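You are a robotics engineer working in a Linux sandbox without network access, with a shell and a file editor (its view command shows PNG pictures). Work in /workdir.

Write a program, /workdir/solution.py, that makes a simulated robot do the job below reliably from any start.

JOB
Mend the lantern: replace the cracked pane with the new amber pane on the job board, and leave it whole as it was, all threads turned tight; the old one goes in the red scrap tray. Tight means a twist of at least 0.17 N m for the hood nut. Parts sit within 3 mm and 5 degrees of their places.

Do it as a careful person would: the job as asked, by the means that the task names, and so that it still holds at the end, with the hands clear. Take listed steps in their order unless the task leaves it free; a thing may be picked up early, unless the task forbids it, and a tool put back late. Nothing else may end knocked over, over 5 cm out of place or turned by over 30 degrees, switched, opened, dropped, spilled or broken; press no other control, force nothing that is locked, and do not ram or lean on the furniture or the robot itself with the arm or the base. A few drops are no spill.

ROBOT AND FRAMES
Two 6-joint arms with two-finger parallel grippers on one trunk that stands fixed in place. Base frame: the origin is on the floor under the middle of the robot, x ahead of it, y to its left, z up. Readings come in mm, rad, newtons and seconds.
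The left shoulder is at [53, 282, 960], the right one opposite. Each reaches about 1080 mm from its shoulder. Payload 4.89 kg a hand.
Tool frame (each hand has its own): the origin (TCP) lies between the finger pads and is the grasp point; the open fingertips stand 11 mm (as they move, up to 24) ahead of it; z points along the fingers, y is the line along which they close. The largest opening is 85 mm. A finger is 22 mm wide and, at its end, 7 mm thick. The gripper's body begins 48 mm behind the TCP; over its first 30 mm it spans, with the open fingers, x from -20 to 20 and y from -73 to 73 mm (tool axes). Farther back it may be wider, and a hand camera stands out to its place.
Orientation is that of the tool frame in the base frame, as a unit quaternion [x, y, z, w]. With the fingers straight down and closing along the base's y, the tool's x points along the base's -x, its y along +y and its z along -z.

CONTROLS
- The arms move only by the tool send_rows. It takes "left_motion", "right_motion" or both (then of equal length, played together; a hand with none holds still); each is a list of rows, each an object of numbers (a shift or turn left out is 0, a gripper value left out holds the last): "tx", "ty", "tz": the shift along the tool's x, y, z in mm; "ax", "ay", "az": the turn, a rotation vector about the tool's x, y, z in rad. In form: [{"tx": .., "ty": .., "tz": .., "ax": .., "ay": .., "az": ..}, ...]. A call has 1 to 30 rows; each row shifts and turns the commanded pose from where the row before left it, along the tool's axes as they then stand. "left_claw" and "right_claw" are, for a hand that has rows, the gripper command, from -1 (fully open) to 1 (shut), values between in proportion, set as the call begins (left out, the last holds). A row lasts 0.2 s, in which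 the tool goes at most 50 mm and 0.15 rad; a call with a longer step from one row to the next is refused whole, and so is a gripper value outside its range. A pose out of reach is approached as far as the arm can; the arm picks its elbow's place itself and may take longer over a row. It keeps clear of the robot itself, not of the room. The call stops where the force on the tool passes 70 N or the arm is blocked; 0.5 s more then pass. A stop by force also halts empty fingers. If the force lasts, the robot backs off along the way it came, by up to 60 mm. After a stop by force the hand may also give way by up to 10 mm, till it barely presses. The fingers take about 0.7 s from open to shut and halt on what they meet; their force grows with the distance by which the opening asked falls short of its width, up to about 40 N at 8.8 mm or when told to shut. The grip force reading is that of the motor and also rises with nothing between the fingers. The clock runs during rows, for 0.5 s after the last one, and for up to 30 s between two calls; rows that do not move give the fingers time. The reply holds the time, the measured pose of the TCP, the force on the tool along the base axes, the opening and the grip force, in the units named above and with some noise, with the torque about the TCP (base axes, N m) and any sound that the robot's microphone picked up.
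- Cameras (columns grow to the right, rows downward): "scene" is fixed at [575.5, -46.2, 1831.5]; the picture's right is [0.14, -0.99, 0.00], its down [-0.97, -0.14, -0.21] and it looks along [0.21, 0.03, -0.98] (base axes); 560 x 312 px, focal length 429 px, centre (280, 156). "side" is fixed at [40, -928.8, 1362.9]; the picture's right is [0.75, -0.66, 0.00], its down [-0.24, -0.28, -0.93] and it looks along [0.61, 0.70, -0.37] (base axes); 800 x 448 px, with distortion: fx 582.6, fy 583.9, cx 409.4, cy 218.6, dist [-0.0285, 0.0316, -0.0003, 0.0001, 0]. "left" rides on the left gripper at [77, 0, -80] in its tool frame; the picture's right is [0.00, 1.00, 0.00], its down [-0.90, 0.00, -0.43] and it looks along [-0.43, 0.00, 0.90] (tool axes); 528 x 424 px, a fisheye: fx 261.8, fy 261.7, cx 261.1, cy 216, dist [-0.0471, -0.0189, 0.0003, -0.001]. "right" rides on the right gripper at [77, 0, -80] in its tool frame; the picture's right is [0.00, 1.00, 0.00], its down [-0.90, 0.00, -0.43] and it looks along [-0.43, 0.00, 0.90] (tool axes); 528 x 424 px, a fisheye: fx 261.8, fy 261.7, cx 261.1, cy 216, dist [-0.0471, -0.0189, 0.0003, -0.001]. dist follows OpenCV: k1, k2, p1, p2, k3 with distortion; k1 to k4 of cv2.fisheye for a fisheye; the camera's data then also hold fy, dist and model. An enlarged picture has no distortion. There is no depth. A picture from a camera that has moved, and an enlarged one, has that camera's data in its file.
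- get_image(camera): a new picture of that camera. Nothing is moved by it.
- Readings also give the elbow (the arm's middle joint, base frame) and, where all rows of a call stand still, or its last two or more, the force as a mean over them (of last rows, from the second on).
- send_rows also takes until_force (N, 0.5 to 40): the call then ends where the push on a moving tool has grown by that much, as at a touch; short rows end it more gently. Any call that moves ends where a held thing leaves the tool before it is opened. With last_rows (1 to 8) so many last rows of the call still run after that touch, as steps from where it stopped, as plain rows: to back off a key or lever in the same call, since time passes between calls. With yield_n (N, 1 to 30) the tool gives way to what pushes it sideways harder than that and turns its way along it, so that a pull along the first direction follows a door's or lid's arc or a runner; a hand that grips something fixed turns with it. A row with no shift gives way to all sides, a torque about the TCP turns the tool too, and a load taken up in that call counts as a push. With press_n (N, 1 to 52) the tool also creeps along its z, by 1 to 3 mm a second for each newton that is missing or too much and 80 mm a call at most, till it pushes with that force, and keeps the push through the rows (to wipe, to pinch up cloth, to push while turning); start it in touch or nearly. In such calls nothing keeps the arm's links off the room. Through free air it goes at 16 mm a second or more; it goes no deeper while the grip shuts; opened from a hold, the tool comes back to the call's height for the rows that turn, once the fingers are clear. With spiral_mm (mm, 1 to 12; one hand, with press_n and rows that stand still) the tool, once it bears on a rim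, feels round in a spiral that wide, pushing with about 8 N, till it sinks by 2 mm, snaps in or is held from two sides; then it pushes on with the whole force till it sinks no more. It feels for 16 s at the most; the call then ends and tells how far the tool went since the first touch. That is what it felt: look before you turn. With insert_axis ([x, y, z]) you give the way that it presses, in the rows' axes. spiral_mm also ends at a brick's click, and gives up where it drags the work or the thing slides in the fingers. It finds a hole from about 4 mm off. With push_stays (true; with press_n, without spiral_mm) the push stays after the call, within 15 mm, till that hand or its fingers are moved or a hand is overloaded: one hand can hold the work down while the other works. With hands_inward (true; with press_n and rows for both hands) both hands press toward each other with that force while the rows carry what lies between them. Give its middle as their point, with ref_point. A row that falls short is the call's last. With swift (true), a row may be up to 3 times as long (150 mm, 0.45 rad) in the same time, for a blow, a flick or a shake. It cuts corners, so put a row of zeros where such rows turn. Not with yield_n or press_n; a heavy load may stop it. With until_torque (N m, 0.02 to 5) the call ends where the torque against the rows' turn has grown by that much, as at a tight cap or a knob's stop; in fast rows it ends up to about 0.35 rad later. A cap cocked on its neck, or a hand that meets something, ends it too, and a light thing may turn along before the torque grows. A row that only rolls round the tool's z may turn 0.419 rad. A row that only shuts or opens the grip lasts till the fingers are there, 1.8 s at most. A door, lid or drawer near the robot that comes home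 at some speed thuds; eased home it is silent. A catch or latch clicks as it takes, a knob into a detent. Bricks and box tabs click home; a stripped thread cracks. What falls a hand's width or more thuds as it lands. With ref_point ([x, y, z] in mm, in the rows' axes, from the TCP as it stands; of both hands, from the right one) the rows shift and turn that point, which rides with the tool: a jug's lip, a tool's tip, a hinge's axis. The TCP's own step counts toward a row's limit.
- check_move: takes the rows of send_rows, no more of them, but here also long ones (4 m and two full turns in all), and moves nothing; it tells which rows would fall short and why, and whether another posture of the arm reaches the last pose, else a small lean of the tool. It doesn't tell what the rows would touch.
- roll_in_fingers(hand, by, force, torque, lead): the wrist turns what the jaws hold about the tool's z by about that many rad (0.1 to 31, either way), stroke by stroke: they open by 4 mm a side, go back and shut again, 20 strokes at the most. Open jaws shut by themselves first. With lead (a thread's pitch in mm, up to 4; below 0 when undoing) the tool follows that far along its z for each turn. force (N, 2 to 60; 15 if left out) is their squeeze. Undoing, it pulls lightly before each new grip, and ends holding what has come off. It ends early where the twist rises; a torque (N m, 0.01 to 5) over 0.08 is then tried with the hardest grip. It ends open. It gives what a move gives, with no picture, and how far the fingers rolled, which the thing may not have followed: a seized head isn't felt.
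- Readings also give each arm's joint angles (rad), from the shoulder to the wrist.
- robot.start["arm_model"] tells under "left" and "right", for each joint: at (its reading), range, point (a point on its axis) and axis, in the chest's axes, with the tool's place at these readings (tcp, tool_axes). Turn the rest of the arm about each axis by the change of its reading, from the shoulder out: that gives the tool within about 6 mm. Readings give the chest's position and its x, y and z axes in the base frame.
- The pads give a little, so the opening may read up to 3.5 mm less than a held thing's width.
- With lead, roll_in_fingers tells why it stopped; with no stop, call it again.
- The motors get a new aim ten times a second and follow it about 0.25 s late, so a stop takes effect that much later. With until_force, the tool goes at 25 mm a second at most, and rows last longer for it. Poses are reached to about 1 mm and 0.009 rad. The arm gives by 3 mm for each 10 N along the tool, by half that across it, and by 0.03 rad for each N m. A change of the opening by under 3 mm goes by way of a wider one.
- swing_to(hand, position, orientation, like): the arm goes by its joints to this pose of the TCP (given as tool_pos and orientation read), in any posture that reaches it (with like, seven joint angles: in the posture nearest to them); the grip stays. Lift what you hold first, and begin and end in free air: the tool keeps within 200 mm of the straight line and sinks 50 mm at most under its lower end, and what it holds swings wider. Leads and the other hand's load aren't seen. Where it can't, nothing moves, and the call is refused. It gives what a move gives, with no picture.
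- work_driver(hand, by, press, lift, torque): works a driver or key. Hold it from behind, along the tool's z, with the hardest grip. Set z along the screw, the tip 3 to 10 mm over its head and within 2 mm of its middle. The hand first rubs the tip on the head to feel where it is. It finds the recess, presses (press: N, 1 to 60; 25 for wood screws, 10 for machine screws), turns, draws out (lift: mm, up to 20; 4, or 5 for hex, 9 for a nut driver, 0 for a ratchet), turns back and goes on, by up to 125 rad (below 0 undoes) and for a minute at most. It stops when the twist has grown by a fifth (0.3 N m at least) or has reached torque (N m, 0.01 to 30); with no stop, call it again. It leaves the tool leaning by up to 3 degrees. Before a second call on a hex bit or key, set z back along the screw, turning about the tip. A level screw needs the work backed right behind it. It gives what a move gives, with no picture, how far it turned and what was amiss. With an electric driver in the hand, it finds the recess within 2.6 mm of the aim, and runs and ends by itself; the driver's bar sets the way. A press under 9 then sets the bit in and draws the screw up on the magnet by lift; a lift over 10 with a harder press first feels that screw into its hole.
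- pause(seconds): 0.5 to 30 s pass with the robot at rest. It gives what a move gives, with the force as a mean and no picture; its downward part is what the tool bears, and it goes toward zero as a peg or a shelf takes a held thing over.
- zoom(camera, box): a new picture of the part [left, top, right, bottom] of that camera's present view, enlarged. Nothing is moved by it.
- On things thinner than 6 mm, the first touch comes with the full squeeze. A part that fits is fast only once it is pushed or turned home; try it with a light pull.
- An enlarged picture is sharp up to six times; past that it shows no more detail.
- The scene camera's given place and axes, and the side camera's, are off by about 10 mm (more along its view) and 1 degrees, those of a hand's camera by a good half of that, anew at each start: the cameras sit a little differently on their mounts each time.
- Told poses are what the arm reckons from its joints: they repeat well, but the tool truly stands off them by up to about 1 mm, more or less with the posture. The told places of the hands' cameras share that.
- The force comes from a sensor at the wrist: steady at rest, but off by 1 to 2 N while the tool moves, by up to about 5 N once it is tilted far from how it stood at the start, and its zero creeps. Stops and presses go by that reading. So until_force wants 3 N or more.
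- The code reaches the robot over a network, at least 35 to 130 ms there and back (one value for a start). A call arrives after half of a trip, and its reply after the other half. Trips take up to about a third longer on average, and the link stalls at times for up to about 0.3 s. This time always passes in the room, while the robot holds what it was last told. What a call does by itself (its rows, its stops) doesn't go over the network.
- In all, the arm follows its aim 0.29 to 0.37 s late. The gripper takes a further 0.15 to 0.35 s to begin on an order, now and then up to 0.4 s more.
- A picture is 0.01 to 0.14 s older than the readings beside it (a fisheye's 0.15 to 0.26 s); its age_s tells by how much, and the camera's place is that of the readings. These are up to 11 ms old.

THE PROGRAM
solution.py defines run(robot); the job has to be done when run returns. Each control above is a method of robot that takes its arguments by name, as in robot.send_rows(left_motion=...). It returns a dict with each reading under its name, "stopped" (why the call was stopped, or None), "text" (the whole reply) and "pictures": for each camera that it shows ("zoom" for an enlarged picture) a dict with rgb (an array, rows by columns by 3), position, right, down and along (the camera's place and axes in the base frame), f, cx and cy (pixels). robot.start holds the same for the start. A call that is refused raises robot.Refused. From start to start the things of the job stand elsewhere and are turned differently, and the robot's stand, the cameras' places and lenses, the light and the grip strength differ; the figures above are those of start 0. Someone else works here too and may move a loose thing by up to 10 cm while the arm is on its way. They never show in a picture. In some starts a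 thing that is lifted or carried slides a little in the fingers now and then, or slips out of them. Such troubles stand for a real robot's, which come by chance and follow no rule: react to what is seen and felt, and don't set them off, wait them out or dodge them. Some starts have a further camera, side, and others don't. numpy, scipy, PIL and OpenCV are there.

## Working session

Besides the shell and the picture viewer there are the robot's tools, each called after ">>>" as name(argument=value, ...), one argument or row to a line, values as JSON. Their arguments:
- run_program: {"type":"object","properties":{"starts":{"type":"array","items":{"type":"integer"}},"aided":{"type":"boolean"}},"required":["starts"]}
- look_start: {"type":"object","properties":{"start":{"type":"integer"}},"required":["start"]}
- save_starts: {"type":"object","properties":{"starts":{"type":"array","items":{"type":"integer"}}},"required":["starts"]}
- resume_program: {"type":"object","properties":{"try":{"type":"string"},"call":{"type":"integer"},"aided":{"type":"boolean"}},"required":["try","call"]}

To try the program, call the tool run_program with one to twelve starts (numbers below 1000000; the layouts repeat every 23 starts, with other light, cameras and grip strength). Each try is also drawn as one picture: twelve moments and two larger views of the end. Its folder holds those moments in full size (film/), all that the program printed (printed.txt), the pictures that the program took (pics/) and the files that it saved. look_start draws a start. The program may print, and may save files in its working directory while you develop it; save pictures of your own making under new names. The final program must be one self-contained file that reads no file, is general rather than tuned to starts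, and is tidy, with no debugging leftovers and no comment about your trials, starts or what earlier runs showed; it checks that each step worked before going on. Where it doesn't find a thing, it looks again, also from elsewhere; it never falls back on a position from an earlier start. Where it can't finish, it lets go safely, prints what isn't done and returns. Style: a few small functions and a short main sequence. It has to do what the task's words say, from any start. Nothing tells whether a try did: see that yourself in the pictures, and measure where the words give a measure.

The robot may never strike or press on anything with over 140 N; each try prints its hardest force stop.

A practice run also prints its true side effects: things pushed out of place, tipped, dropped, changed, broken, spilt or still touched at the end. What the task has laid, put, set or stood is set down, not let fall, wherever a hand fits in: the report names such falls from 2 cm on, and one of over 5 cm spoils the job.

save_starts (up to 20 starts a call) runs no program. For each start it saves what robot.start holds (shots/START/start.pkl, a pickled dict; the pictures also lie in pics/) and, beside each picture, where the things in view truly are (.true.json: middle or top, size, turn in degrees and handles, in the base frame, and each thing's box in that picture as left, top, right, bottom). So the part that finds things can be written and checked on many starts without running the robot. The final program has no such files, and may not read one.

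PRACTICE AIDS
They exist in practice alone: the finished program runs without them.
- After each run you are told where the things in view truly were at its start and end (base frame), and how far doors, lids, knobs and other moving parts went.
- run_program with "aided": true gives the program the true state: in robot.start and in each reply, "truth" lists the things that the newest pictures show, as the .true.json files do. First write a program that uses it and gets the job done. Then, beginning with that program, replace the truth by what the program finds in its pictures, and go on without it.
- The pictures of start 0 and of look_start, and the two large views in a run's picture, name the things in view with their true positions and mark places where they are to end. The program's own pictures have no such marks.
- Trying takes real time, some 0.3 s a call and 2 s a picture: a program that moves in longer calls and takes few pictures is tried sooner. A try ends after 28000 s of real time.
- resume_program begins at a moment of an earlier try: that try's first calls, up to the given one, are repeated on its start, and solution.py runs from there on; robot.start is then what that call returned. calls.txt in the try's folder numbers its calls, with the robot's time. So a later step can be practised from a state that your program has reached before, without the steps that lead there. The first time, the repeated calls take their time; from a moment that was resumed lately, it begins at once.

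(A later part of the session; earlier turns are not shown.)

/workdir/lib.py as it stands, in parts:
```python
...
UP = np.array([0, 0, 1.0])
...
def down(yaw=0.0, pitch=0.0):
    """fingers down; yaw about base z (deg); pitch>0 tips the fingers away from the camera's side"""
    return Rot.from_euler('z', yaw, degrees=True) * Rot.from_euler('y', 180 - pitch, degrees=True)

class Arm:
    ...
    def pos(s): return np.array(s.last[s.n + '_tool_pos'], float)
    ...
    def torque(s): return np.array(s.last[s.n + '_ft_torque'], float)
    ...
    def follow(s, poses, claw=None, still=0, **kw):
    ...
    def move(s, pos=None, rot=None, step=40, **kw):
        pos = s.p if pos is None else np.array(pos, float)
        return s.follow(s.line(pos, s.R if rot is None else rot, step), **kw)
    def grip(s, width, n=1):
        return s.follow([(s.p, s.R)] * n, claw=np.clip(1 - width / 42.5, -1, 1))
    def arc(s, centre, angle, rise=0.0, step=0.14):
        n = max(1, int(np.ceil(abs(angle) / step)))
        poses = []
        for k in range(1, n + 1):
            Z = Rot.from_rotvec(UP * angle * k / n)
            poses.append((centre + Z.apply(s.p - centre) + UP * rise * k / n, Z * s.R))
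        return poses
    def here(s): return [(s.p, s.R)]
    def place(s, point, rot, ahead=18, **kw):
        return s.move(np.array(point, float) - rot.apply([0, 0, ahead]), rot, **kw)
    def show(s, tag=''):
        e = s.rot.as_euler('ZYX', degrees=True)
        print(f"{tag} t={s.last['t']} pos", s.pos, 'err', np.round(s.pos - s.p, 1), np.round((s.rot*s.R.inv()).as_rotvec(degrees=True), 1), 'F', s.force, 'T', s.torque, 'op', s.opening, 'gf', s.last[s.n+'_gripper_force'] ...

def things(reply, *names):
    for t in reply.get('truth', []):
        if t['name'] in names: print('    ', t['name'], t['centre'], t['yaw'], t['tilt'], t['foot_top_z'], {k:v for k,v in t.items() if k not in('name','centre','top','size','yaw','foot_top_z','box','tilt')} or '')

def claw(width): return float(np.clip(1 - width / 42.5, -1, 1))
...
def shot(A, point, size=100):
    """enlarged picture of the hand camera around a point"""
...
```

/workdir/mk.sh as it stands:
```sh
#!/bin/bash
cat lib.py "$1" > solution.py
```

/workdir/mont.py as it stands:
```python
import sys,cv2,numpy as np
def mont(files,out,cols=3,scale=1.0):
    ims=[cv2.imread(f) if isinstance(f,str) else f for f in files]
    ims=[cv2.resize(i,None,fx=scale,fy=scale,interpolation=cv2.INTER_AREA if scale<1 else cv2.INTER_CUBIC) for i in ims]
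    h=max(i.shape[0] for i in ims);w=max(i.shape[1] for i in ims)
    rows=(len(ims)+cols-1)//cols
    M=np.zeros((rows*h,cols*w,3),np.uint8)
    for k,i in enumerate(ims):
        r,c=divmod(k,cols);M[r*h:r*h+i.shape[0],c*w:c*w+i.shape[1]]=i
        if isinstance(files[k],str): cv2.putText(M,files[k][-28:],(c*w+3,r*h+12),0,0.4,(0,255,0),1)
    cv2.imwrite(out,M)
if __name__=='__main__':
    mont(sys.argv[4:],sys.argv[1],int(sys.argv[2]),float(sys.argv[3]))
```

View /workdir/v/a.png

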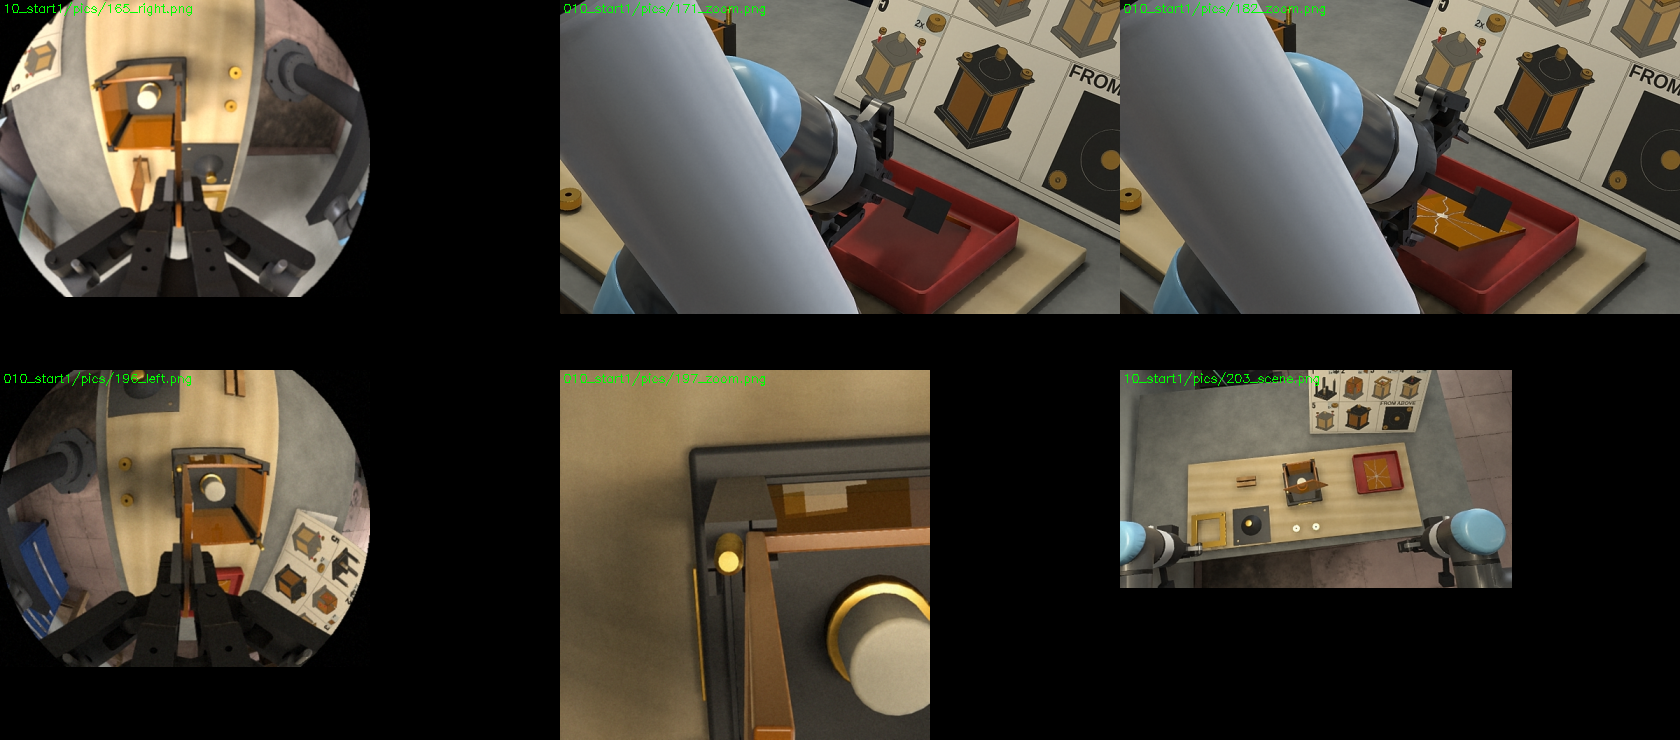

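```bash
cd /workdir; sed -n '150,160p' runs/010_start1/calls.txt; cat > e9.py <<'E'
def run(robot):
    L, R = Arm(robot, 'left'), Arm(robot, 'right')
    y = 0
    rot = down(-90, 0)
    L.place([775, y + 150, 1020], rot)
    L.place([775, y, 1020], rot)
    L.place([775, y, 887 + 101 + 4], rot, still=2); L.show('over')
    things(robot.get_image(camera='left'), 'amber pane')
    shot(L, [775, y + 44, 900], 100)
    L.move(L.p - UP * 20, step=2, until_force=4); L.show('down')
    L.place([775, y, 771 + 101 - 4], rot, step=5, until_force=6); L.show('down')
    assert L.pos[2] < 895
    L.grip(30); L.move(L.p + UP * 60)
    things(robot.get_image(camera='left'), 'amber pane')
    rot = down(0, 10)
    L.place([700, 391, 950], rot, claw=claw(40))
    L.place([700, 391, 762], rot, still=2); L.show('at bar')
    L.grip(0); L.show('grip')
    L.place([700, 391, 930], rot)
    L.place([825, y + 50, 930], rot)
    L.place([825, y + 50, 908+7], rot, still=2)
    things(robot.get_image(camera='left'), 'brass keeper')
    L.move(L.p - UP * 26, step=2, until_force=4); L.show('down')
    L.grip(40); L.move(L.p + UP * 60)
    things(robot.get_image(camera='left'), 'brass keeper')
    rot = down(0, 15)
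    L.place([701, 190, 950], rot, claw=claw(45))
    L.place([701, 190, 798], rot, still=2); L.show('at knob')
    L.grip(0); L.show('grip')
    L.place([701, 190, 970], rot)
    L.place([825, y, 970], rot)
    L.place([825, y, 940+12], rot, still=2)
    things(robot.get_image(camera='left'), 'lantern hood')
    L.move(L.p - UP * 16, step=2, until_force=4); L.show('down')
    L.grip(45); L.move(L.p + UP * 60)
    things(robot.get_image(camera='left'), 'lantern hood')
    rot = down(0, 0)
    L.place([671, 30, 950], rot, claw=claw(36))
    L.place([671, 30, 762], rot, still=2); L.show('at nut')
    L.grip(0); L.show('grip')
    L.place([671, 30, 935], rot)
    L.place([775, y + 50, 935], down(100, 0))
    L.place([775, y + 50, 918], L.R, still=2)
    things(robot.get_image(camera='left'), 'hood nut')
    shot(L, [775, y + 50, 918], 100)
E
./mk.sh e9.py
```

```text
150 272.4 s send_rows
151 275.9 s send_rows
152 279.0 s send_rows
153 280.8 s send_rows
154 282.3 s send_rows
155 284.6 s send_rows
156 284.7 s get_image
157 286.1 s send_rows
158 287.8 s send_rows
159 289.0 s send_rows
160 289.1 s get_image
```

>>> resume_program(
  try="010_start1",
  call=156,
  aided=true,
)

```text
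start 1: the program ran to its end; ended at 344 s after 40 calls; force stops 0; side effects: lantern nut0 is still touched; picture: runs/011_start1/film.png
truly, at the start (base frame, mm): amber pane middle [865.0, 200.0, 812.0], turned -90.0 degrees; amber pane middle [825.0, -50.0, 828.0], turned 0.0 degrees; amber pane middle [825.0, 50.0, 828.0], turned 0.0 degrees; brass keeper middle [825.0, 0.0, 892.0], turned -90.0 degrees; lantern hood middle [825.0, 0.0, 923.0], turned -90.0 degrees; hood nut middle [775.0, 50.0, 908.0], turned -90.0 degrees; hood nut middle [875.0, -50.0, 908.0], turned -90.0 degrees; cracked pane middle [775.0, 0.0, 828.0], turned -90.0 degrees; red scrap tray top [845.0, -290.0, 759.0], turned -90.0 degrees
truly, at the end (base frame, mm): amber pane middle [775.0, -1.0, 828.0], turned -90.0 degrees; amber pane middle [825.0, -50.0, 828.0], turned 0.0 degrees; amber pane middle [875.0, 0.0, 828.0], turned -90.0 degrees; amber pane middle [825.0, 50.0, 828.0], turned 0.0 degrees; brass keeper middle [826.0, -1.0, 892.0], turned -90.0 degrees; lantern hood middle [826.0, 0.0, 923.0], turned -90.0 degrees; hood nut middle [775.0, 51.0, 918.0], turned -90.0 degrees; hood nut middle [669.0, -39.0, 762.0], turned -35.0 degrees; cracked pane middle [841.0, -291.0, 761.0], turned -88.0 degrees; red scrap tray top [845.0, -290.0, 759.0], turned -90.0 degrees; lantern frame middle [824.0, 0.0, 830.0], turned -90.0 degrees; job board middle [795.0, 0.0, 755.0], turned -90.0 degrees; scrap tray middle [845.0, -290.0, 770.0], turned -90.0 degrees
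pane [875.0, 0.0, 828.0] -90.0 0 [771.0, 886.0] 
     amber pane [825.0, 50.0, 828.0] 0.0 0 [771.0, 886.0] 
down t=291.8 pos [7.751e+02 1.000e-01 9.909e+02] err [0.1 0.1 0.9] [ 0.1  0.2 -0.4] F [1.  1.2 0.4] T [0.13 0.09 0.02] op 4.0 gf 38.3 []
down t=296.9 pos [7.749e+02 5.000e-01 8.896e+02] err [0. 0. 0.] [0. 0. 0.] F [0.5 0.6 1.3] T [0.14 0.02 0.02] op 4.0 gf 38.1 ["stopped in row 21 (left hand): the force on the tool changed by as much as was asked; the commanded pose now lies on the row's line, as far along as t"]
     amber pane [775.0, -1.0, 828.0] -90.0 0 [771.0, 886.0] 
     amber pane [825.0, -50.0, 828.0] 0.0 0 [771.0, 886.0] 
     amber pane [875.0, 0.0, 828.0] -90.0 0 [771.0, 886.0] 
     amber pane [825.0, 50.0, 828.0] 0.0 0 [771.0, 886.0] 
at bar t=304.5 pos [696.2 390.2 779. ] err [-0.6 -0.8 -0.7] [-0.   0.  -0.1] F [0.01 0.21 1.93] T [-0.05  0.01  0.  ] op 40.0 gf 0.1 []
grip t=306.2 pos [696.1 389.9 780.5] err [-0.7 -1.1  0.8] [-0.  0. -0.] F [-0.71  0.35  4.43] T [-0.07 -0.34 -0.05] op 20.0 gf 41.8 []
     brass keeper [826.0, 0.0, 912.0] -90.0 0 [907.0, 917.0] 
down t=315.1 pos [821.9  49.  912.4] err [0. 0. 0.] [0. 0. 0.] F [0.8 0.3 1.4] T [0.02 0.14 0.  ] op 20.0 gf 41.5 ["stopped in row 13 (left hand): the force on the tool changed by as much as was asked; the commanded pose now lies on the row's line, as far along as t"]
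     brass keeper [826.0, -1.0, 892.0] -90.0 0 [887.0, 897.0] 
at knob t=321.1 pos [695.2 190.1 816. ] err [-1.1  0.1  0.6] [-0.2  0.1  0.3] F [0.14 0.53 1.47] T [-0.1  -0.01 -0.02] op 45.2 gf 0.1 []
grip t=322.5 pos [695.1 190.1 816.2] err [-1.2  0.1  0.8] [-0.2  0.1  0.3] F [-0.45  0.43  1.59] T [-0.1   0.04  0.03] op 23.5 gf 41.7 []
     lantern hood [826.0, 1.0, 935.0] -90.0 0 [908.0, 961.0] 
down t=329.6 pos [8.201e+02 2.000e-01 9.581e+02] err [0. 0. 0.] [0. 0. 0.] F [-1.3  0.4 -0.6] T [-0.06 -0.05  0.03] op 23.5 gf 42.0 ["stopped in row 8 (left hand): the force on the tool changed by as much as was asked; the commanded pose now lies on the row's line, as far along as th"]
     lantern hood [826.0, 0.0, 923.0] -90.0 0 [897.0, 950.0] 
at nut t=336.0 pos [670.8  30.4 780.9] err [-0.2  0.4  0.9] [0.2 0.1 0.1] F [0.75 0.08 0.96] T [-0.03  0.08  0.01] op 35.5 gf 0.0 []
grip t=337.5 pos [670.7  30.4 780.9] err [-0.3  0.4  0.9] [0.2 0.1 0.1] F [0.33 0.13 1.01] T [-0.02  0.09  0.02] op 24.8 gf 42.1 []
     hood nut [775.0, 51.0, 918.0] -90.0 1 [911.0, 925.0] 
     hood nut [669.0, -39.0, 762.0] -35.0 0 [755.0, 769.0]
```

```bash
cd /workdir; d=$(ls -d runs/* | tail -1); tail -1 $d/calls.txt; head -12 $d/printed.txt | cut -c1-200; f=($(ls $d/pics/*.png | tail -9)); python3 mont.py v/a.png 3 0.9 ${f[0]} ${f[1]} ${f[3]} ${f[5]} ${f[7]} ${f[8]}
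```

```text
196 343.9 s zoom
over t=288.9 pos [7.7460e+02 3.0000e-01 1.0108e+03] err [-0.4  0.3  0.8] [-0.1  0.3 -0.4] F [ 0.74  0.01 -0.37] T [-0.06  0.08 -0.01] op 4.0 gf 38.9 []
     amber pane [774.0, -1.0, 950.0] -90.0 1 [892.0, 1008.0] 
     amber pane [825.0, -50.0, 828.0] 0.0 0 [771.0, 886.0] 
     amber pane [875.0, 0.0, 828.0] -90.0 0 [771.0, 886.0] 
     amber pane [825.0, 50.0, 828.0] 0.0 0 [771.0, 886.0] 
down t=291.8 pos [7.751e+02 1.000e-01 9.909e+02] err [0.1 0.1 0.9] [ 0.1  0.2 -0.4] F [1.  1.2 0.4] T [0.13 0.09 0.02] op 4.0 gf 38.3 []
down t=296.9 pos [7.749e+02 5.000e-01 8.896e+02] err [0. 0. 0.] [0. 0. 0.] F [0.5 0.6 1.3] T [0.14 0.02 0.02] op 4.0 gf 38.1 ["stopped in row 21 (left hand): the force on the tool changed by as much a
     amber pane [775.0, -1.0, 828.0] -90.0 0 [771.0, 886.0] 
     amber pane [825.0, -50.0, 828.0] 0.0 0 [771.0, 886.0] 
     amber pane [875.0, 0.0, 828.0] -90.0 0 [771.0, 886.0] 
     amber pane [825.0, 50.0, 828.0] 0.0 0 [771.0, 886.0] 
at bar t=304.5 pos [696.2 390.2 779. ] err [-0.6 -0.8 -0.7] [-0.   0.  -0.1] F [0.01 0.21 1.93] T [-0.05  0.01  0.  ] op 40.0 gf 0.1 []
```

View /workdir/v/a.png

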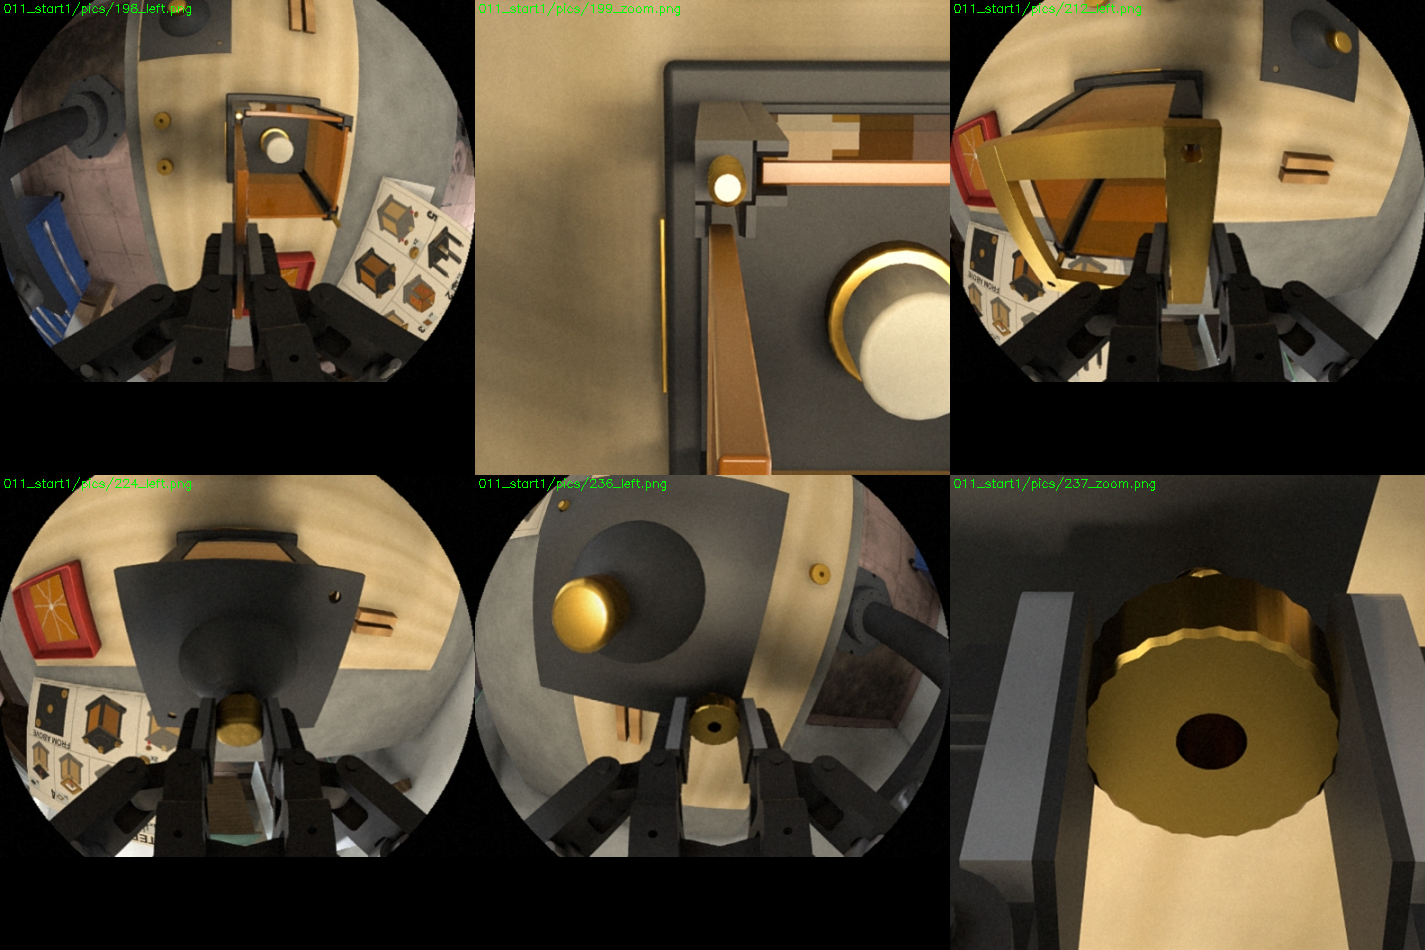

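```bash
cd /workdir; cat > e10.py <<'E'
def run(robot):
    L, R = Arm(robot, 'left'), Arm(robot, 'right')
    c = np.array([775., 50, 908])
    L.move(L.p - UP * 12, step=1.5, until_force=3); L.show('touch')
    things(robot.get_image(camera='left'), 'hood nut')
    L.move(L.p - UP * 1.0, still=2); L.show('press')
    c[:2] = L.p[:2]
    for k in range(3):
        L.follow(L.arc(c, -np.pi/2, -0.25, 0.41), still=2); L.show('turn')
    things(robot.get_image(camera='left'), 'hood nut')
    z = L.pos[2]
    L.move(L.p + UP * 3.5, still=2); L.show('pull')
    L.move(L.p - UP * 2.5)
    a = np.radians(300)
    for k in range(6):
        L.follow(L.here() + L.arc(c, a, 0, 0.41), claw=claw(34)); L.show('back')
        L.grip(0)
        st = L.follow(L.arc(c, -a, -a/6.283, 0.3), until_torque=0.12); L.show('turn')
        if st: break
    things(robot.get_image(camera='left'), 'hood nut')
    for k in range(10):
        L.follow(L.arc(c, -0.03), still=2); L.show('tight')
        if abs(L.torque[2]) > 0.45: break
    things(robot.get_image(camera='left'), 'hood nut', 'lantern hood')
    L.grip(34); L.show()
    L.move(L.p + UP * 60)
    things(robot.get_image(camera='left'), 'hood nut', 'lantern hood')
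E
./mk.sh e10.py
```

```text
(no output)
```

>>> resume_program(
  try="011_start1",
  call=196,
  aided=true,
)

```text
start 1: the program ran to its end; ended at 408 s after 36 calls; force stops 0; side effects: none; picture: runs/012_start1/film.png
truly, at the start (base frame, mm): amber pane middle [865.0, 200.0, 812.0], turned -90.0 degrees; amber pane middle [825.0, -50.0, 828.0], turned 0.0 degrees; amber pane middle [825.0, 50.0, 828.0], turned 0.0 degrees; brass keeper middle [825.0, 0.0, 892.0], turned -90.0 degrees; lantern hood middle [825.0, 0.0, 923.0], turned -90.0 degrees; hood nut middle [775.0, 50.0, 908.0], turned -90.0 degrees; hood nut middle [875.0, -50.0, 908.0], turned -90.0 degrees; cracked pane middle [775.0, 0.0, 828.0], turned -90.0 degrees; red scrap tray top [845.0, -290.0, 759.0], turned -90.0 degrees
truly, at the end (base frame, mm): amber pane middle [775.0, 0.0, 828.0], turned -90.0 degrees; amber pane middle [825.0, -50.0, 828.0], turned 0.0 degrees; amber pane middle [875.0, 0.0, 828.0], turned -90.0 degrees; amber pane middle [825.0, 50.0, 828.0], turned 0.0 degrees; brass keeper middle [826.0, 0.0, 892.0], turned -90.0 degrees; lantern hood middle [826.0, 1.0, 923.0], turned -90.0 degrees; hood nut middle [775.0, 51.0, 908.0], turned -121.0 degrees; hood nut middle [669.0, -39.0, 762.0], turned -35.0 degrees; cracked pane middle [841.0, -291.0, 761.0], turned -88.0 degrees; red scrap tray top [845.0, -290.0, 759.0], turned -90.0 degrees; lantern frame middle [824.0, 0.0, 830.0], turned -90.0 degrees; job board middle [795.0, 0.0, 755.0], turned -90.0 degrees; scrap tray middle [845.0, -290.0, 770.0], turned -90.0 degrees
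 -0.1  1. ] T [ 0.02  0.08 -0.01] op 33.5 gf 0.1 []
turn t=382.9 pos [775.   50.2 927.9] err [-0.2 -0.7  0.2] [ 0.  -0.1 -0.1] F [ 0.5 -0.2  0.7] T [ 0.03  0.1  -0.01] op 24.8 gf 42.0 []
back t=386.8 pos [775.4  50.1 927.8] err [ 0.2 -0.8  0.1] [0.  0.  0.2] F [ 0.3 -0.2  1.3] T [0.03 0.06 0.01] op 33.5 gf 0.1 []
turn t=392.5 pos [775.3  50.6 927.2] err [0. 0. 0.] [0. 0. 0.] F [0.2 0.  0.6] T [ 0.    0.04 -0.08] op 24.8 gf 41.3 ['stopped in row 18 (left hand): the torque grew by the amount asked; the commanded pose is now the measured one']
     hood nut [775.0, 51.0, 908.0] -111.0 0 [901.0, 915.0] 
     hood nut [669.0, -39.0, 762.0] -35.0 0 [755.0, 769.0] 
tight t=393.9 pos [775.3  50.6 927.2] err [0. 0. 0.] [0.1 0.  0.7] F [ 0.02 -0.13  1.46] T [-0.13  0.1   0.2 ] op 24.8 gf 41.7 []
tight t=395.1 pos [775.3  50.6 927.2] err [0. 0. 0.] [0.1 0.  0.5] F [ 0.18 -0.12  0.71] T [-0.27  0.    0.22] op 24.8 gf 41.9 []
tight t=396.4 pos [775.3  50.6 927.1] err [ 0.   0.  -0.1] [0.1 0.  0.4] F [ 0.21 -0.25  1.24] T [-0.03  0.14  0.23] op 24.8 gf 41.4 []
tight t=397.7 pos [775.3  50.6 927.1] err [ 0.   0.  -0.1] [0.1 0.  0.4] F [ 0.49 -0.02  0.73] T [0.21 0.08 0.21] op 24.8 gf 41.8 []
tight t=398.9 pos [775.3  50.6 927.1] err [ 0.   0.  -0.1] [0.1 0.  0.5] F [-0.09 -0.09  1.17] T [-0.18  0.01  0.32] op 24.8 gf 41.3 []
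tight t=400.2 pos [775.3  50.6 927.1] err [ 0.   0.  -0.1] [0.1 0.  0.5] F [ 0.01 -0.07  0.91] T [0.17 0.07 0.22] op 24.8 gf 41.3 []
tight t=401.5 pos [775.4  50.6 927.1] err [ 0.1  0.  -0.1] [0.1 0.  0.4] F [ 0.74 -0.07  0.9 ] T [0.15 0.14 0.21] op 24.8 gf 42.3 []
tight t=402.7 pos [775.4  50.6 927.1] err [ 0.1  0.  -0.1] [0.2 0.  0.5] F [0.8  0.12 1.01] T [-0.07  0.07  0.23] op 24.8 gf 41.8 []
tight t=404.0 pos [775.4  50.6 927.1] err [ 0.1  0.  -0.1] [ 0.2 -0.1  0.4] F [ 0.37 -0.18  1.36] T [-0.02  0.11  0.24] op 24.8 gf 41.3 []
tight t=405.3 pos [775.5  50.6 927.1] err [ 0.2  0.  -0.1] [ 0.2 -0.1  0.3] F [ 0.45 -0.18  0.76] T [0.15 0.16 0.23] op 24.8 gf 41.9 []
     lantern hood [826.0, 1.0, 923.0] -90.0 0 [897.0, 950.0] 
     hood nut [775.0, 51.0, 908.0] -121.0 0 [901.0, 915.0] 
     hood nut [669.0, -39.0, 762.0] -35.0 0 [755.0, 769.0] 
 t=406.6 pos [775.5  50.6 927.1] err [ 0.2  0.  -0.1] [ 0.2 -0.1  0.2] F [0.52 0.25 1.04] T [-0.03  0.12  0.01] op 33.5 gf 0.1 []
     lantern hood [826.0, 1.0, 923.0] -90.0 0 [897.0, 950.0] 
     hood nut [775.0, 51.0, 908.0] -121.0 0 [901.0, 915.0] 
     hood nut [669.0, -39.0, 762.0] -35.0 0 [755.0, 769.0]
```

```bash
cd /workdir; d=$(ls -d runs/* | tail -1); head -22 $d/printed.txt | cut -c1-260
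```

```text
touch t=345.6 pos [775.2  50.9 930.7] err [0. 0. 0.] [0. 0. 0.] F [ 0.7 -0.2  1.9] T [0.02 0.12 0.01] op 24.8 gf 41.2 ["stopped in row 6 (left hand): the force on the tool changed by as much as was asked; the commanded pose now lies on the row's line, as far a
     hood nut [775.0, 50.0, 912.0] -82.0 0 [905.0, 919.0] 
     hood nut [669.0, -39.0, 762.0] -35.0 0 [755.0, 769.0] 
press t=347.0 pos [775.2  50.9 930.7] err [0. 0. 1.] [0. 0. 0.] F [ 0.45 -0.06  3.66] T [0.02 0.13 0.01] op 24.8 gf 42.0 []
turn t=348.9 pos [775.7  50.6 930.5] err [ 0.5 -0.3  1. ] [ 0.  -0.  -0.2] F [ 0.66 -0.1   3.89] T [-0.06  0.08  0.04] op 24.8 gf 41.7 []
turn t=350.8 pos [775.3  49.8 930.1] err [ 0.1 -1.1  0.8] [-0.  -0.  -0.4] F [ 0.26 -0.37  3.89] T [0.01 0.06 0.04] op 24.8 gf 41.7 []
turn t=352.6 pos [774.9  50.1 929.9] err [-0.3 -0.8  0.8] [-0.  -0.  -0.2] F [0.06 0.75 3.74] T [-0.09  0.07  0.04] op 24.8 gf 42.1 []
     hood nut [775.0, 50.0, 911.0] 8.0 0 [904.0, 918.0] 
     hood nut [669.0, -39.0, 762.0] -35.0 0 [755.0, 769.0] 
pull t=354.0 pos [774.9  50.1 929.9] err [-0.3 -0.8 -2.7] [-0.  -0.  -0.1] F [ 1.01 -0.1  -5.06] T [-0.03  0.06 -0.03] op 24.8 gf 42.0 []
back t=358.7 pos [775.2  50.1 929.9] err [ 0.  -0.8 -0.2] [0.  0.  0.2] F [0.4 0.  0.9] T [-0.03  0.06  0.01] op 33.5 gf 0.1 []
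turn t=364.3 pos [775.2  50.4 929.4] err [ 0.  -0.5  0.1] [-0.  -0.  -0.2] F [0.  0.4 1.4] T [-0.06  0.04  0.02] op 24.8 gf 42.1 []
back t=368.2 pos [775.4  50.4 929.1] err [ 0.2 -0.5 -0.2] [0.  0.1 0.3] F [0.4 0.2 1.4] T [-0.03  0.06  0.01] op 33.5 gf 0.0 []
turn t=373.7 pos [775.3  50.4 928.6] err [ 0.1 -0.5  0.1] [ 0.1 -0.1 -0.1] F [0.4 0.  0.9] T [-0.02  0.11  0.  ] op 24.8 gf 42.2 []
back t=377.4 pos [775.5  50.8 928.8] err [ 0.3 -0.1  0.3] [-0.1  0.4  0. ] F [ 0.5 -0.1  1. ] T [ 0.02  0.08 -0.01] op 33.5 gf 0.1 []
turn t=382.9 pos [775.   50.2 927.9] err [-0.2 -0.7  0.2] [ 0.  -0.1 -0.1] F [ 0.5 -0.2  0.7] T [ 0.03  0.1  -0.01] op 24.8 gf 42.0 []
back t=386.8 pos [775.4  50.1 927.8] err [ 0.2 -0.8  0.1] [0.  0.  0.2] F [ 0.3 -0.2  1.3] T [0.03 0.06 0.01] op 33.5 gf 0.1 []
turn t=392.5 pos [775.3  50.6 927.2] err [0. 0. 0.] [0. 0. 0.] F [0.2 0.  0.6] T [ 0.    0.04 -0.08] op 24.8 gf 41.3 ['stopped in row 18 (left hand): the torque grew by the amount asked; the commanded pose is now the measured one']
     hood nut [775.0, 51.0, 908.0] -111.0 0 [901.0, 915.0] 
     hood nut [669.0, -39.0, 762.0] -35.0 0 [755.0, 769.0] 
tight t=393.9 pos [775.3  50.6 927.2] err [0. 0. 0.] [0.1 0.  0.7] F [ 0.02 -0.13  1.46] T [-0.13  0.1   0.2 ] op 24.8 gf 41.7 []
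tight t=395.1 pos [775.3  50.6 927.2] err [0. 0. 0.] [0.1 0.  0.5] F [ 0.18 -0.12  0.71] T [-0.27  0.    0.22] op 24.8 gf 41.9 []
```

```bash
cd /workdir; tail -18 runs/012_start1/calls.txt | head -6; cat > e11.py <<'E'
def run(robot):
    L, R = Arm(robot, 'left'), Arm(robot, 'right')
    c = L.pos.copy()
    def nut():
        r = robot.get_image(camera='left')
        print('      nut', [t['yaw'] for t in r['truth'] if t['name'] in ('hood nut',)][0], 'hood', [t['yaw'] for t in r['truth'] if t['name'] in ('lantern hood',)], 'tool', round(L.rot.as_euler('ZYX', degrees=True)[0], 1), r['left_ft_torque'])
    L.grip(34); L.follow(L.arc(c, 2.0, 0, 0.41)); L.grip(0); nut()
    for k in range(8):
        L.follow(L.arc(c, 0.05), still=1); L.show('undo'); nut()
    for a in [0.05] * 10 + [0.15] * 5:
        L.follow(L.arc(c, -a), still=1); L.show('tight'); nut()
    for k in range(4):
        L.last = robot.pause(seconds=1); L.show('wait')
    for k in range(6):
        L.follow(L.arc(c, 0.03), still=1); L.show('undo'); nut()
    L.grip(34); L.show()
    L.last = robot.roll_in_fingers(hand='left', by=3, force=40, torque=0.3, lead=1.0); L.show('roll'); nut()
E
./mk.sh e11.py
```

```text
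215 386.8 s send_rows
216 388.1 s send_rows
217 392.5 s send_rows
218 392.6 s get_image
219 393.9 s send_rows
220 395.1 s send_rows
```

>>> resume_program(
  try="012_start1",
  call=228,
  aided=true,
)

```text
start 1: the program crashed; ended at 410 s after 4 calls; force stops 0; side effects: lantern nut0 is still touched; picture: runs/013_start1/film.png
truly, at the start (base frame, mm): amber pane middle [865.0, 200.0, 812.0], turned -90.0 degrees; amber pane middle [825.0, -50.0, 828.0], turned 0.0 degrees; amber pane middle [825.0, 50.0, 828.0], turned 0.0 degrees; brass keeper middle [825.0, 0.0, 892.0], turned -90.0 degrees; lantern hood middle [825.0, 0.0, 923.0], turned -90.0 degrees; hood nut middle [775.0, 50.0, 908.0], turned -90.0 degrees; hood nut middle [875.0, -50.0, 908.0], turned -90.0 degrees; cracked pane middle [775.0, 0.0, 828.0], turned -90.0 degrees; red scrap tray top [845.0, -290.0, 759.0], turned -90.0 degrees
truly, at the end (base frame, mm): amber pane middle [775.0, 0.0, 828.0], turned -90.0 degrees; amber pane middle [825.0, -50.0, 828.0], turned 0.0 degrees; amber pane middle [825.0, 50.0, 828.0], turned 0.0 degrees; brass keeper middle [826.0, 0.0, 892.0], turned -90.0 degrees; lantern hood middle [826.0, 1.0, 923.0], turned -90.0 degrees; hood nut middle [775.0, 51.0, 908.0], turned -121.0 degrees; hood nut middle [669.0, -39.0, 762.0], turned -35.0 degrees; cracked pane middle [841.0, -291.0, 761.0], turned -88.0 degrees; red scrap tray top [845.0, -290.0, 759.0], turned -90.0 degrees; lantern frame middle [824.0, 0.0, 830.0], turned -90.0 degrees; job board middle [795.0, 0.0, 755.0], turned -90.0 degrees; scrap tray middle [845.0, -290.0, 770.0], turned -90.0 degrees
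Traceback (most recent call last):
  File "solution.py", line 91, in run
    L.grip(34); L.follow(L.arc(c, 2.0, 0, 0.41)); L.grip(0); nut()
                                                             ~~~^^
  File "solution.py", line 90, in nut
    print('      nut', [t['yaw'] for t in r['truth'] if t['name'] in ('hood nut',)][0], 'hood', [t['yaw'] for t in r['truth'] if t['name'] in ('lantern hood',)], 'tool', round(L.rot.as_euler('ZYX', degrees=True)[0], 1), r['left_ft_torque'])
                                                                                                                                                                                                                            ~^^^^^^^^^^^^^^^^^^
KeyError: 'left_ft_torque'
```

```bash
cd /workdir; d=$(ls -d runs/* | tail -1); sed -E 's/ pos \[[^]]*\] err \[[^]]*\] \[[^]]*\]//' $d/printed.txt | cut -c1-260 | paste - - | cut -c1-240
```

```text
Traceback (most recent call last):	  File "<frozen runpy>", line 203, in _run_module_as_main
  File "solution.py", line 90, in nut	    print('      nut', [t['yaw'] for t in r['truth'] if t['name'] in ('hood nut',)][0], 'hood', [t['yaw'] for t in r['truth'] if t['name'] in ('lantern hood',)], 'tool', round(L.rot.as_euler('ZYX', degr
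```

```bash
cd /workdir; sed -i "s/, r\['left_ft_torque'\])/)/" e11.py; ./mk.sh e11.py
```

```text
(no output)
```

>>> resume_program(
  try="012_start1",
  call=228,
  aided=true,
)

```text
start 1: the program ran to its end; ended at 465 s after 69 calls; force stops 0; side effects: none; picture: runs/014_start1/film.png
truly, at the start (base frame, mm): amber pane middle [865.0, 200.0, 812.0], turned -90.0 degrees; amber pane middle [825.0, -50.0, 828.0], turned 0.0 degrees; amber pane middle [825.0, 50.0, 828.0], turned 0.0 degrees; brass keeper middle [825.0, 0.0, 892.0], turned -90.0 degrees; lantern hood middle [825.0, 0.0, 923.0], turned -90.0 degrees; hood nut middle [775.0, 50.0, 908.0], turned -90.0 degrees; hood nut middle [875.0, -50.0, 908.0], turned -90.0 degrees; cracked pane middle [775.0, 0.0, 828.0], turned -90.0 degrees; red scrap tray top [845.0, -290.0, 759.0], turned -90.0 degrees
truly, at the end (base frame, mm): amber pane middle [775.0, 0.0, 828.0], turned -90.0 degrees; amber pane middle [825.0, -50.0, 828.0], turned 0.0 degrees; amber pane middle [825.0, 50.0, 828.0], turned 0.0 degrees; brass keeper middle [826.0, 0.0, 892.0], turned -90.0 degrees; lantern hood middle [826.0, 1.0, 923.0], turned -90.0 degrees; hood nut middle [775.0, 51.0, 908.0], turned -124.0 degrees; hood nut middle [669.0, -39.0, 762.0], turned -35.0 degrees; cracked pane middle [841.0, -291.0, 761.0], turned -88.0 degrees; red scrap tray top [845.0, -290.0, 759.0], turned -90.0 degrees; lantern frame middle [824.0, 0.0, 830.0], turned -90.0 degrees; job board middle [795.0, 0.0, 755.0], turned -90.0 degrees; scrap tray middle [845.0, -290.0, 770.0], turned -90.0 degrees
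 t=434.8 pos [775.4  50.3 927.2] err [-0.3 -0.2  0. ] [-0.1  0.   0.2] F [ 1.  -0.1  1. ] T [0.03 0.2  0.18] op 24.8 gf 41.5 []
      nut -126.0 hood [-90.0] tool 83.8
tight t=436.2 pos [775.3  50.3 927.2] err [-0.4 -0.2  0. ] [ 0.  -0.1  0.1] F [0.6 0.5 0.7] T [-0.06  0.03  0.08] op 24.8 gf 42.0 []
      nut -126.0 hood [-90.0] tool 75.2
tight t=437.6 pos [775.3  50.4 927.2] err [-0.4 -0.1  0. ] [ 0.  -0.1  0.4] F [0.9 0.1 0.5] T [-0.09  0.05  0.31] op 24.5 gf 42.1 []
      nut -126.0 hood [-90.0] tool 66.9
wait t=439.3 pos [775.3  50.4 927.2] err [-0.4 -0.1  0. ] [-0.  -0.   0.3] F [0.6  0.64 0.76] T [0.01 0.04 0.13] op 24.5 gf 42.1 []
wait t=440.9 pos [775.3  50.4 927.2] err [-0.4 -0.1  0. ] [-0.  -0.   0.3] F [0.73 0.42 0.97] T [-0.02 -0.01  0.13] op 24.5 gf 41.2 []
wait t=442.4 pos [775.3  50.4 927.2] err [-0.4 -0.1  0. ] [ 0.  -0.1  0.1] F [0.72 0.37 1.46] T [ 0.06 -0.02  0.12] op 24.5 gf 41.8 []
wait t=444.0 pos [775.3  50.4 927.2] err [-0.4 -0.1  0. ] [ 0.  -0.1  0.1] F [0.21 0.32 1.11] T [-0.09  0.06  0.11] op 24.5 gf 41.6 []
undo t=445.1 pos [775.3  50.3 927.2] err [-0.4 -0.2  0. ] [-0.  -0.  -0.6] F [ 0.6 -0.8  0.9] T [ 0.08  0.09 -0.17] op 24.5 gf 41.8 []
      nut -126.0 hood [-90.0] tool 67.6
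undo t=446.3 pos [775.3  50.3 927.2] err [-0.4 -0.2  0. ] [ 0.  -0.1 -0.4] F [ 1.1 -0.1  1.1] T [-0.03  0.08 -0.18] op 24.0 gf 41.8 []
      nut -126.0 hood [-90.0] tool 69.5
undo t=447.4 pos [775.3  50.2 927.2] err [-0.4 -0.3  0. ] [ 0.  -0.1 -0.6] F [ 0.8 -0.2  0.6] T [ 0.08  0.05 -0.28] op 24.5 gf 41.7 []
      nut -125.0 hood [-90.0] tool 71.0
undo t=448.6 pos [775.3  50.2 927.2] err [-0.4 -0.3  0. ] [ 0.  -0.1 -0.6] F [ 1.2 -0.7  1.2] T [-0.01  0.12 -0.27] op 24.5 gf 42.2 []
      nut -125.0 hood [-90.0] tool 72.8
undo t=449.8 pos [775.3  50.2 927.1] err [-0.4 -0.3 -0.1] [ 0.  -0.1 -0.7] F [-0.4  0.4  1.2] T [-0.05  0.16 -0.31] op 24.5 gf 42.3 []
      nut -124.0 hood [-90.0] tool 74.4
undo t=450.9 pos [775.3  50.1 927.1] err [-0.4 -0.4 -0.1] [-0.   0.  -0.7] F [0.6 0.5 0.8] T [-0.04  0.   -0.27] op 24.5 gf 42.0 []
      nut -122.0 hood [-90.0] tool 76.0
 t=452.3 pos [775.3  50.1 927.2] err [-0.4 -0.4  0. ] [ 0.  -0.1 -0.1] F [0.45 0.15 0.18] T [0.   0.04 0.  ] op 34.5 gf 0.0 []
roll t=465.3 pos [775.2  50.2 927.2] err [-0.5 -0.3  0. ] [-0.1 -0.1 -7.3] F [0.54 0.33 1.31] T [-0.04  0.14 -0.01] op 37.2 gf 0.1 ['fingers rolled: 0.017', 'strokes: 2', 'stopped: the twist at the wrist rose to the torque asked for']
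      nut -124.0 hood [-90.0] tool 69.5
```

```bash
cd /workdir; d=$(ls -d runs/* | tail -1); sed -E 's/ pos \[[^]]*\] err \[[^]]*\] \[[^]]*\]//' $d/printed.txt | cut -c1-360 | tail -n +2| paste - - | cut -c1-440
```

```text
undo t=410.9 F [-0.2  0.4  0.5] T [-0.07 -0.01 -0.26] op 24.8 gf 41.6 []	      nut -121.0 hood [-90.0] tool 117.3
undo t=412.0 F [-0.4 -0.3  1.2] T [ 0.09 -0.02 -0.19] op 24.8 gf 42.0 []	      nut -120.0 hood [-90.0] tool 120.3
undo t=413.2 F [1.1 0.2 0.6] T [-0.13  0.14 -0.08] op 24.8 gf 41.8 []	      nut -120.0 hood [-90.0] tool 123.4
undo t=414.4 F [0.  0.4 1.4] T [-0.07  0.04 -0.14] op 24.8 gf 41.8 []	      nut -120.0 hood [-90.0] tool 126.2
undo t=415.5 F [-0.5  0.4  1. ] T [ 0.   -0.05 -0.07] op 24.8 gf 41.3 []	      nut -120.0 hood [-90.0] tool 129.3
undo t=416.7 F [ 1.  -0.1  0.9] T [-0.06  0.09 -0.03] op 24.5 gf 42.3 []	      nut -120.0 hood [-90.0] tool 131.8
undo t=417.9 F [0.4 0.6 1.1] T [ 0.    0.07 -0.19] op 24.0 gf 42.0 []	      nut -119.0 hood [-90.0] tool 134.8
undo t=419.0 F [1.1 0.7 0.5] T [-0.09  0.18 -0.18] op 24.5 gf 41.7 []	      nut -119.0 hood [-90.0] tool 137.5
tight t=420.2 F [ 0.5 -0.2  1.1] T [-0.04  0.18  0.27] op 24.0 gf 42.0 []	      nut -119.0 hood [-90.0] tool 135.5
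tight t=421.4 F [ 0.1 -0.5  0.4] T [-0.06  0.08  0.3 ] op 24.5 gf 41.9 []	      nut -120.0 hood [-90.0] tool 132.6
tight t=422.5 F [ 0.5 -0.5  0.4] T [-0.12  0.19  0.34] op 24.5 gf 42.0 []	      nut -121.0 hood [-90.0] tool 129.9
tight t=423.7 F [-0.2 -0.1  1.3] T [0.04 0.1  0.34] op 24.5 gf 41.4 []	      nut -123.0 hood [-90.0] tool 127.2
tight t=424.9 F [ 0.6 -1.   0.6] T [0.07 0.13 0.38] op 24.8 gf 41.6 []	      nut -124.0 hood [-90.0] tool 124.2
tight t=426.0 F [0.3 0.  0.9] T [-0.07  0.07  0.33] op 24.8 gf 41.4 []	      nut -124.0 hood [-90.0] tool 121.3
tight t=427.2 F [ 0.1 -0.1  1.1] T [ 0.04 -0.04  0.24] op 24.8 gf 41.7 []	      nut -124.0 hood [-90.0] tool 118.5
tight t=428.4 F [ 1.1 -0.5  0.9] T [-0.02  0.14  0.23] op 24.8 gf 42.0 []	      nut -125.0 hood [-90.0] tool 115.4
tight t=429.6 F [-0.1  0.1  1.5] T [0.   0.14 0.18] op 24.8 gf 42.1 []	      nut -125.0 hood [-90.0] tool 112.6
tight t=430.7 F [-0.7  0.3  1.4] T [-0.01  0.07  0.09] op 24.8 gf 41.7 []	      nut -125.0 hood [-90.0] tool 109.6
tight t=432.1 F [0.3 0.6 0.8] T [-0.1   0.09  0.2 ] op 24.0 gf 41.6 []	      nut -125.0 hood [-90.0] tool 100.8
tight t=433.5 F [-0.1  0.2  0.6] T [-0.01 -0.12  0.3 ] op 24.8 gf 41.5 []	      nut -125.0 hood [-90.0] tool 92.8
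tight t=434.8 F [ 1.  -0.1  1. ] T [0.03 0.2  0.18] op 24.8 gf 41.5 []	      nut -126.0 hood [-90.0] tool 83.8
tight t=436.2 F [0.6 0.5 0.7] T [-0.06  0.03  0.08] op 24.8 gf 42.0 []	      nut -126.0 hood [-90.0] tool 75.2
tight t=437.6 F [0.9 0.1 0.5] T [-0.09  0.05  0.31] op 24.5 gf 42.1 []	      nut -126.0 hood [-90.0] tool 66.9
wait t=439.3 F [0.6  0.64 0.76] T [0.01 0.04 0.13] op 24.5 gf 42.1 []	wait t=440.9 F [0.73 0.42 0.97] T [-0.02 -0.01  0.13] op 24.5 gf 41.2 []
wait t=442.4 F [0.72 0.37 1.46] T [ 0.06 -0.02  0.12] op 24.5 gf 41.8 []	wait t=444.0 F [0.21 0.32 1.11] T [-0.09  0.06  0.11] op 24.5 gf 41.6 []
undo t=445.1 F [ 0.6 -0.8  0.9] T [ 0.08  0.09 -0.17] op 24.5 gf 41.8 []	      nut -126.0 hood [-90.0] tool 67.6
undo t=446.3 F [ 1.1 -0.1  1.1] T [-0.03  0.08 -0.18] op 24.0 gf 41.8 []	      nut -126.0 hood [-90.0] tool 69.5
undo t=447.4 F [ 0.8 -0.2  0.6] T [ 0.08  0.05 -0.28] op 24.5 gf 41.7 []	      nut -125.0 hood [-90.0] tool 71.0
undo t=448.6 F [ 1.2 -0.7  1.2] T [-0.01  0.12 -0.27] op 24.5 gf 42.2 []	      nut -125.0 hood [-90.0] tool 72.8
undo t=449.8 F [-0.4  0.4  1.2] T [-0.05  0.16 -0.31] op 24.5 gf 42.3 []	      nut -124.0 hood [-90.0] tool 74.4
undo t=450.9 F [0.6 0.5 0.8] T [-0.04  0.   -0.27] op 24.5 gf 42.0 []	      nut -122.0 hood [-90.0] tool 76.0
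 t=452.3 F [0.45 0.15 0.18] T [0.   0.04 0.  ] op 34.5 gf 0.0 []	roll t=465.3 F [0.54 0.33 1.31] T [-0.04  0.14 -0.01] op 37.2 gf 0.1 ['fingers rolled: 0.017', 'strokes: 2', 'stopped: the twist at the wrist rose to the torque asked for']
      nut -124.0 hood [-90.0] tool 69.5	
```

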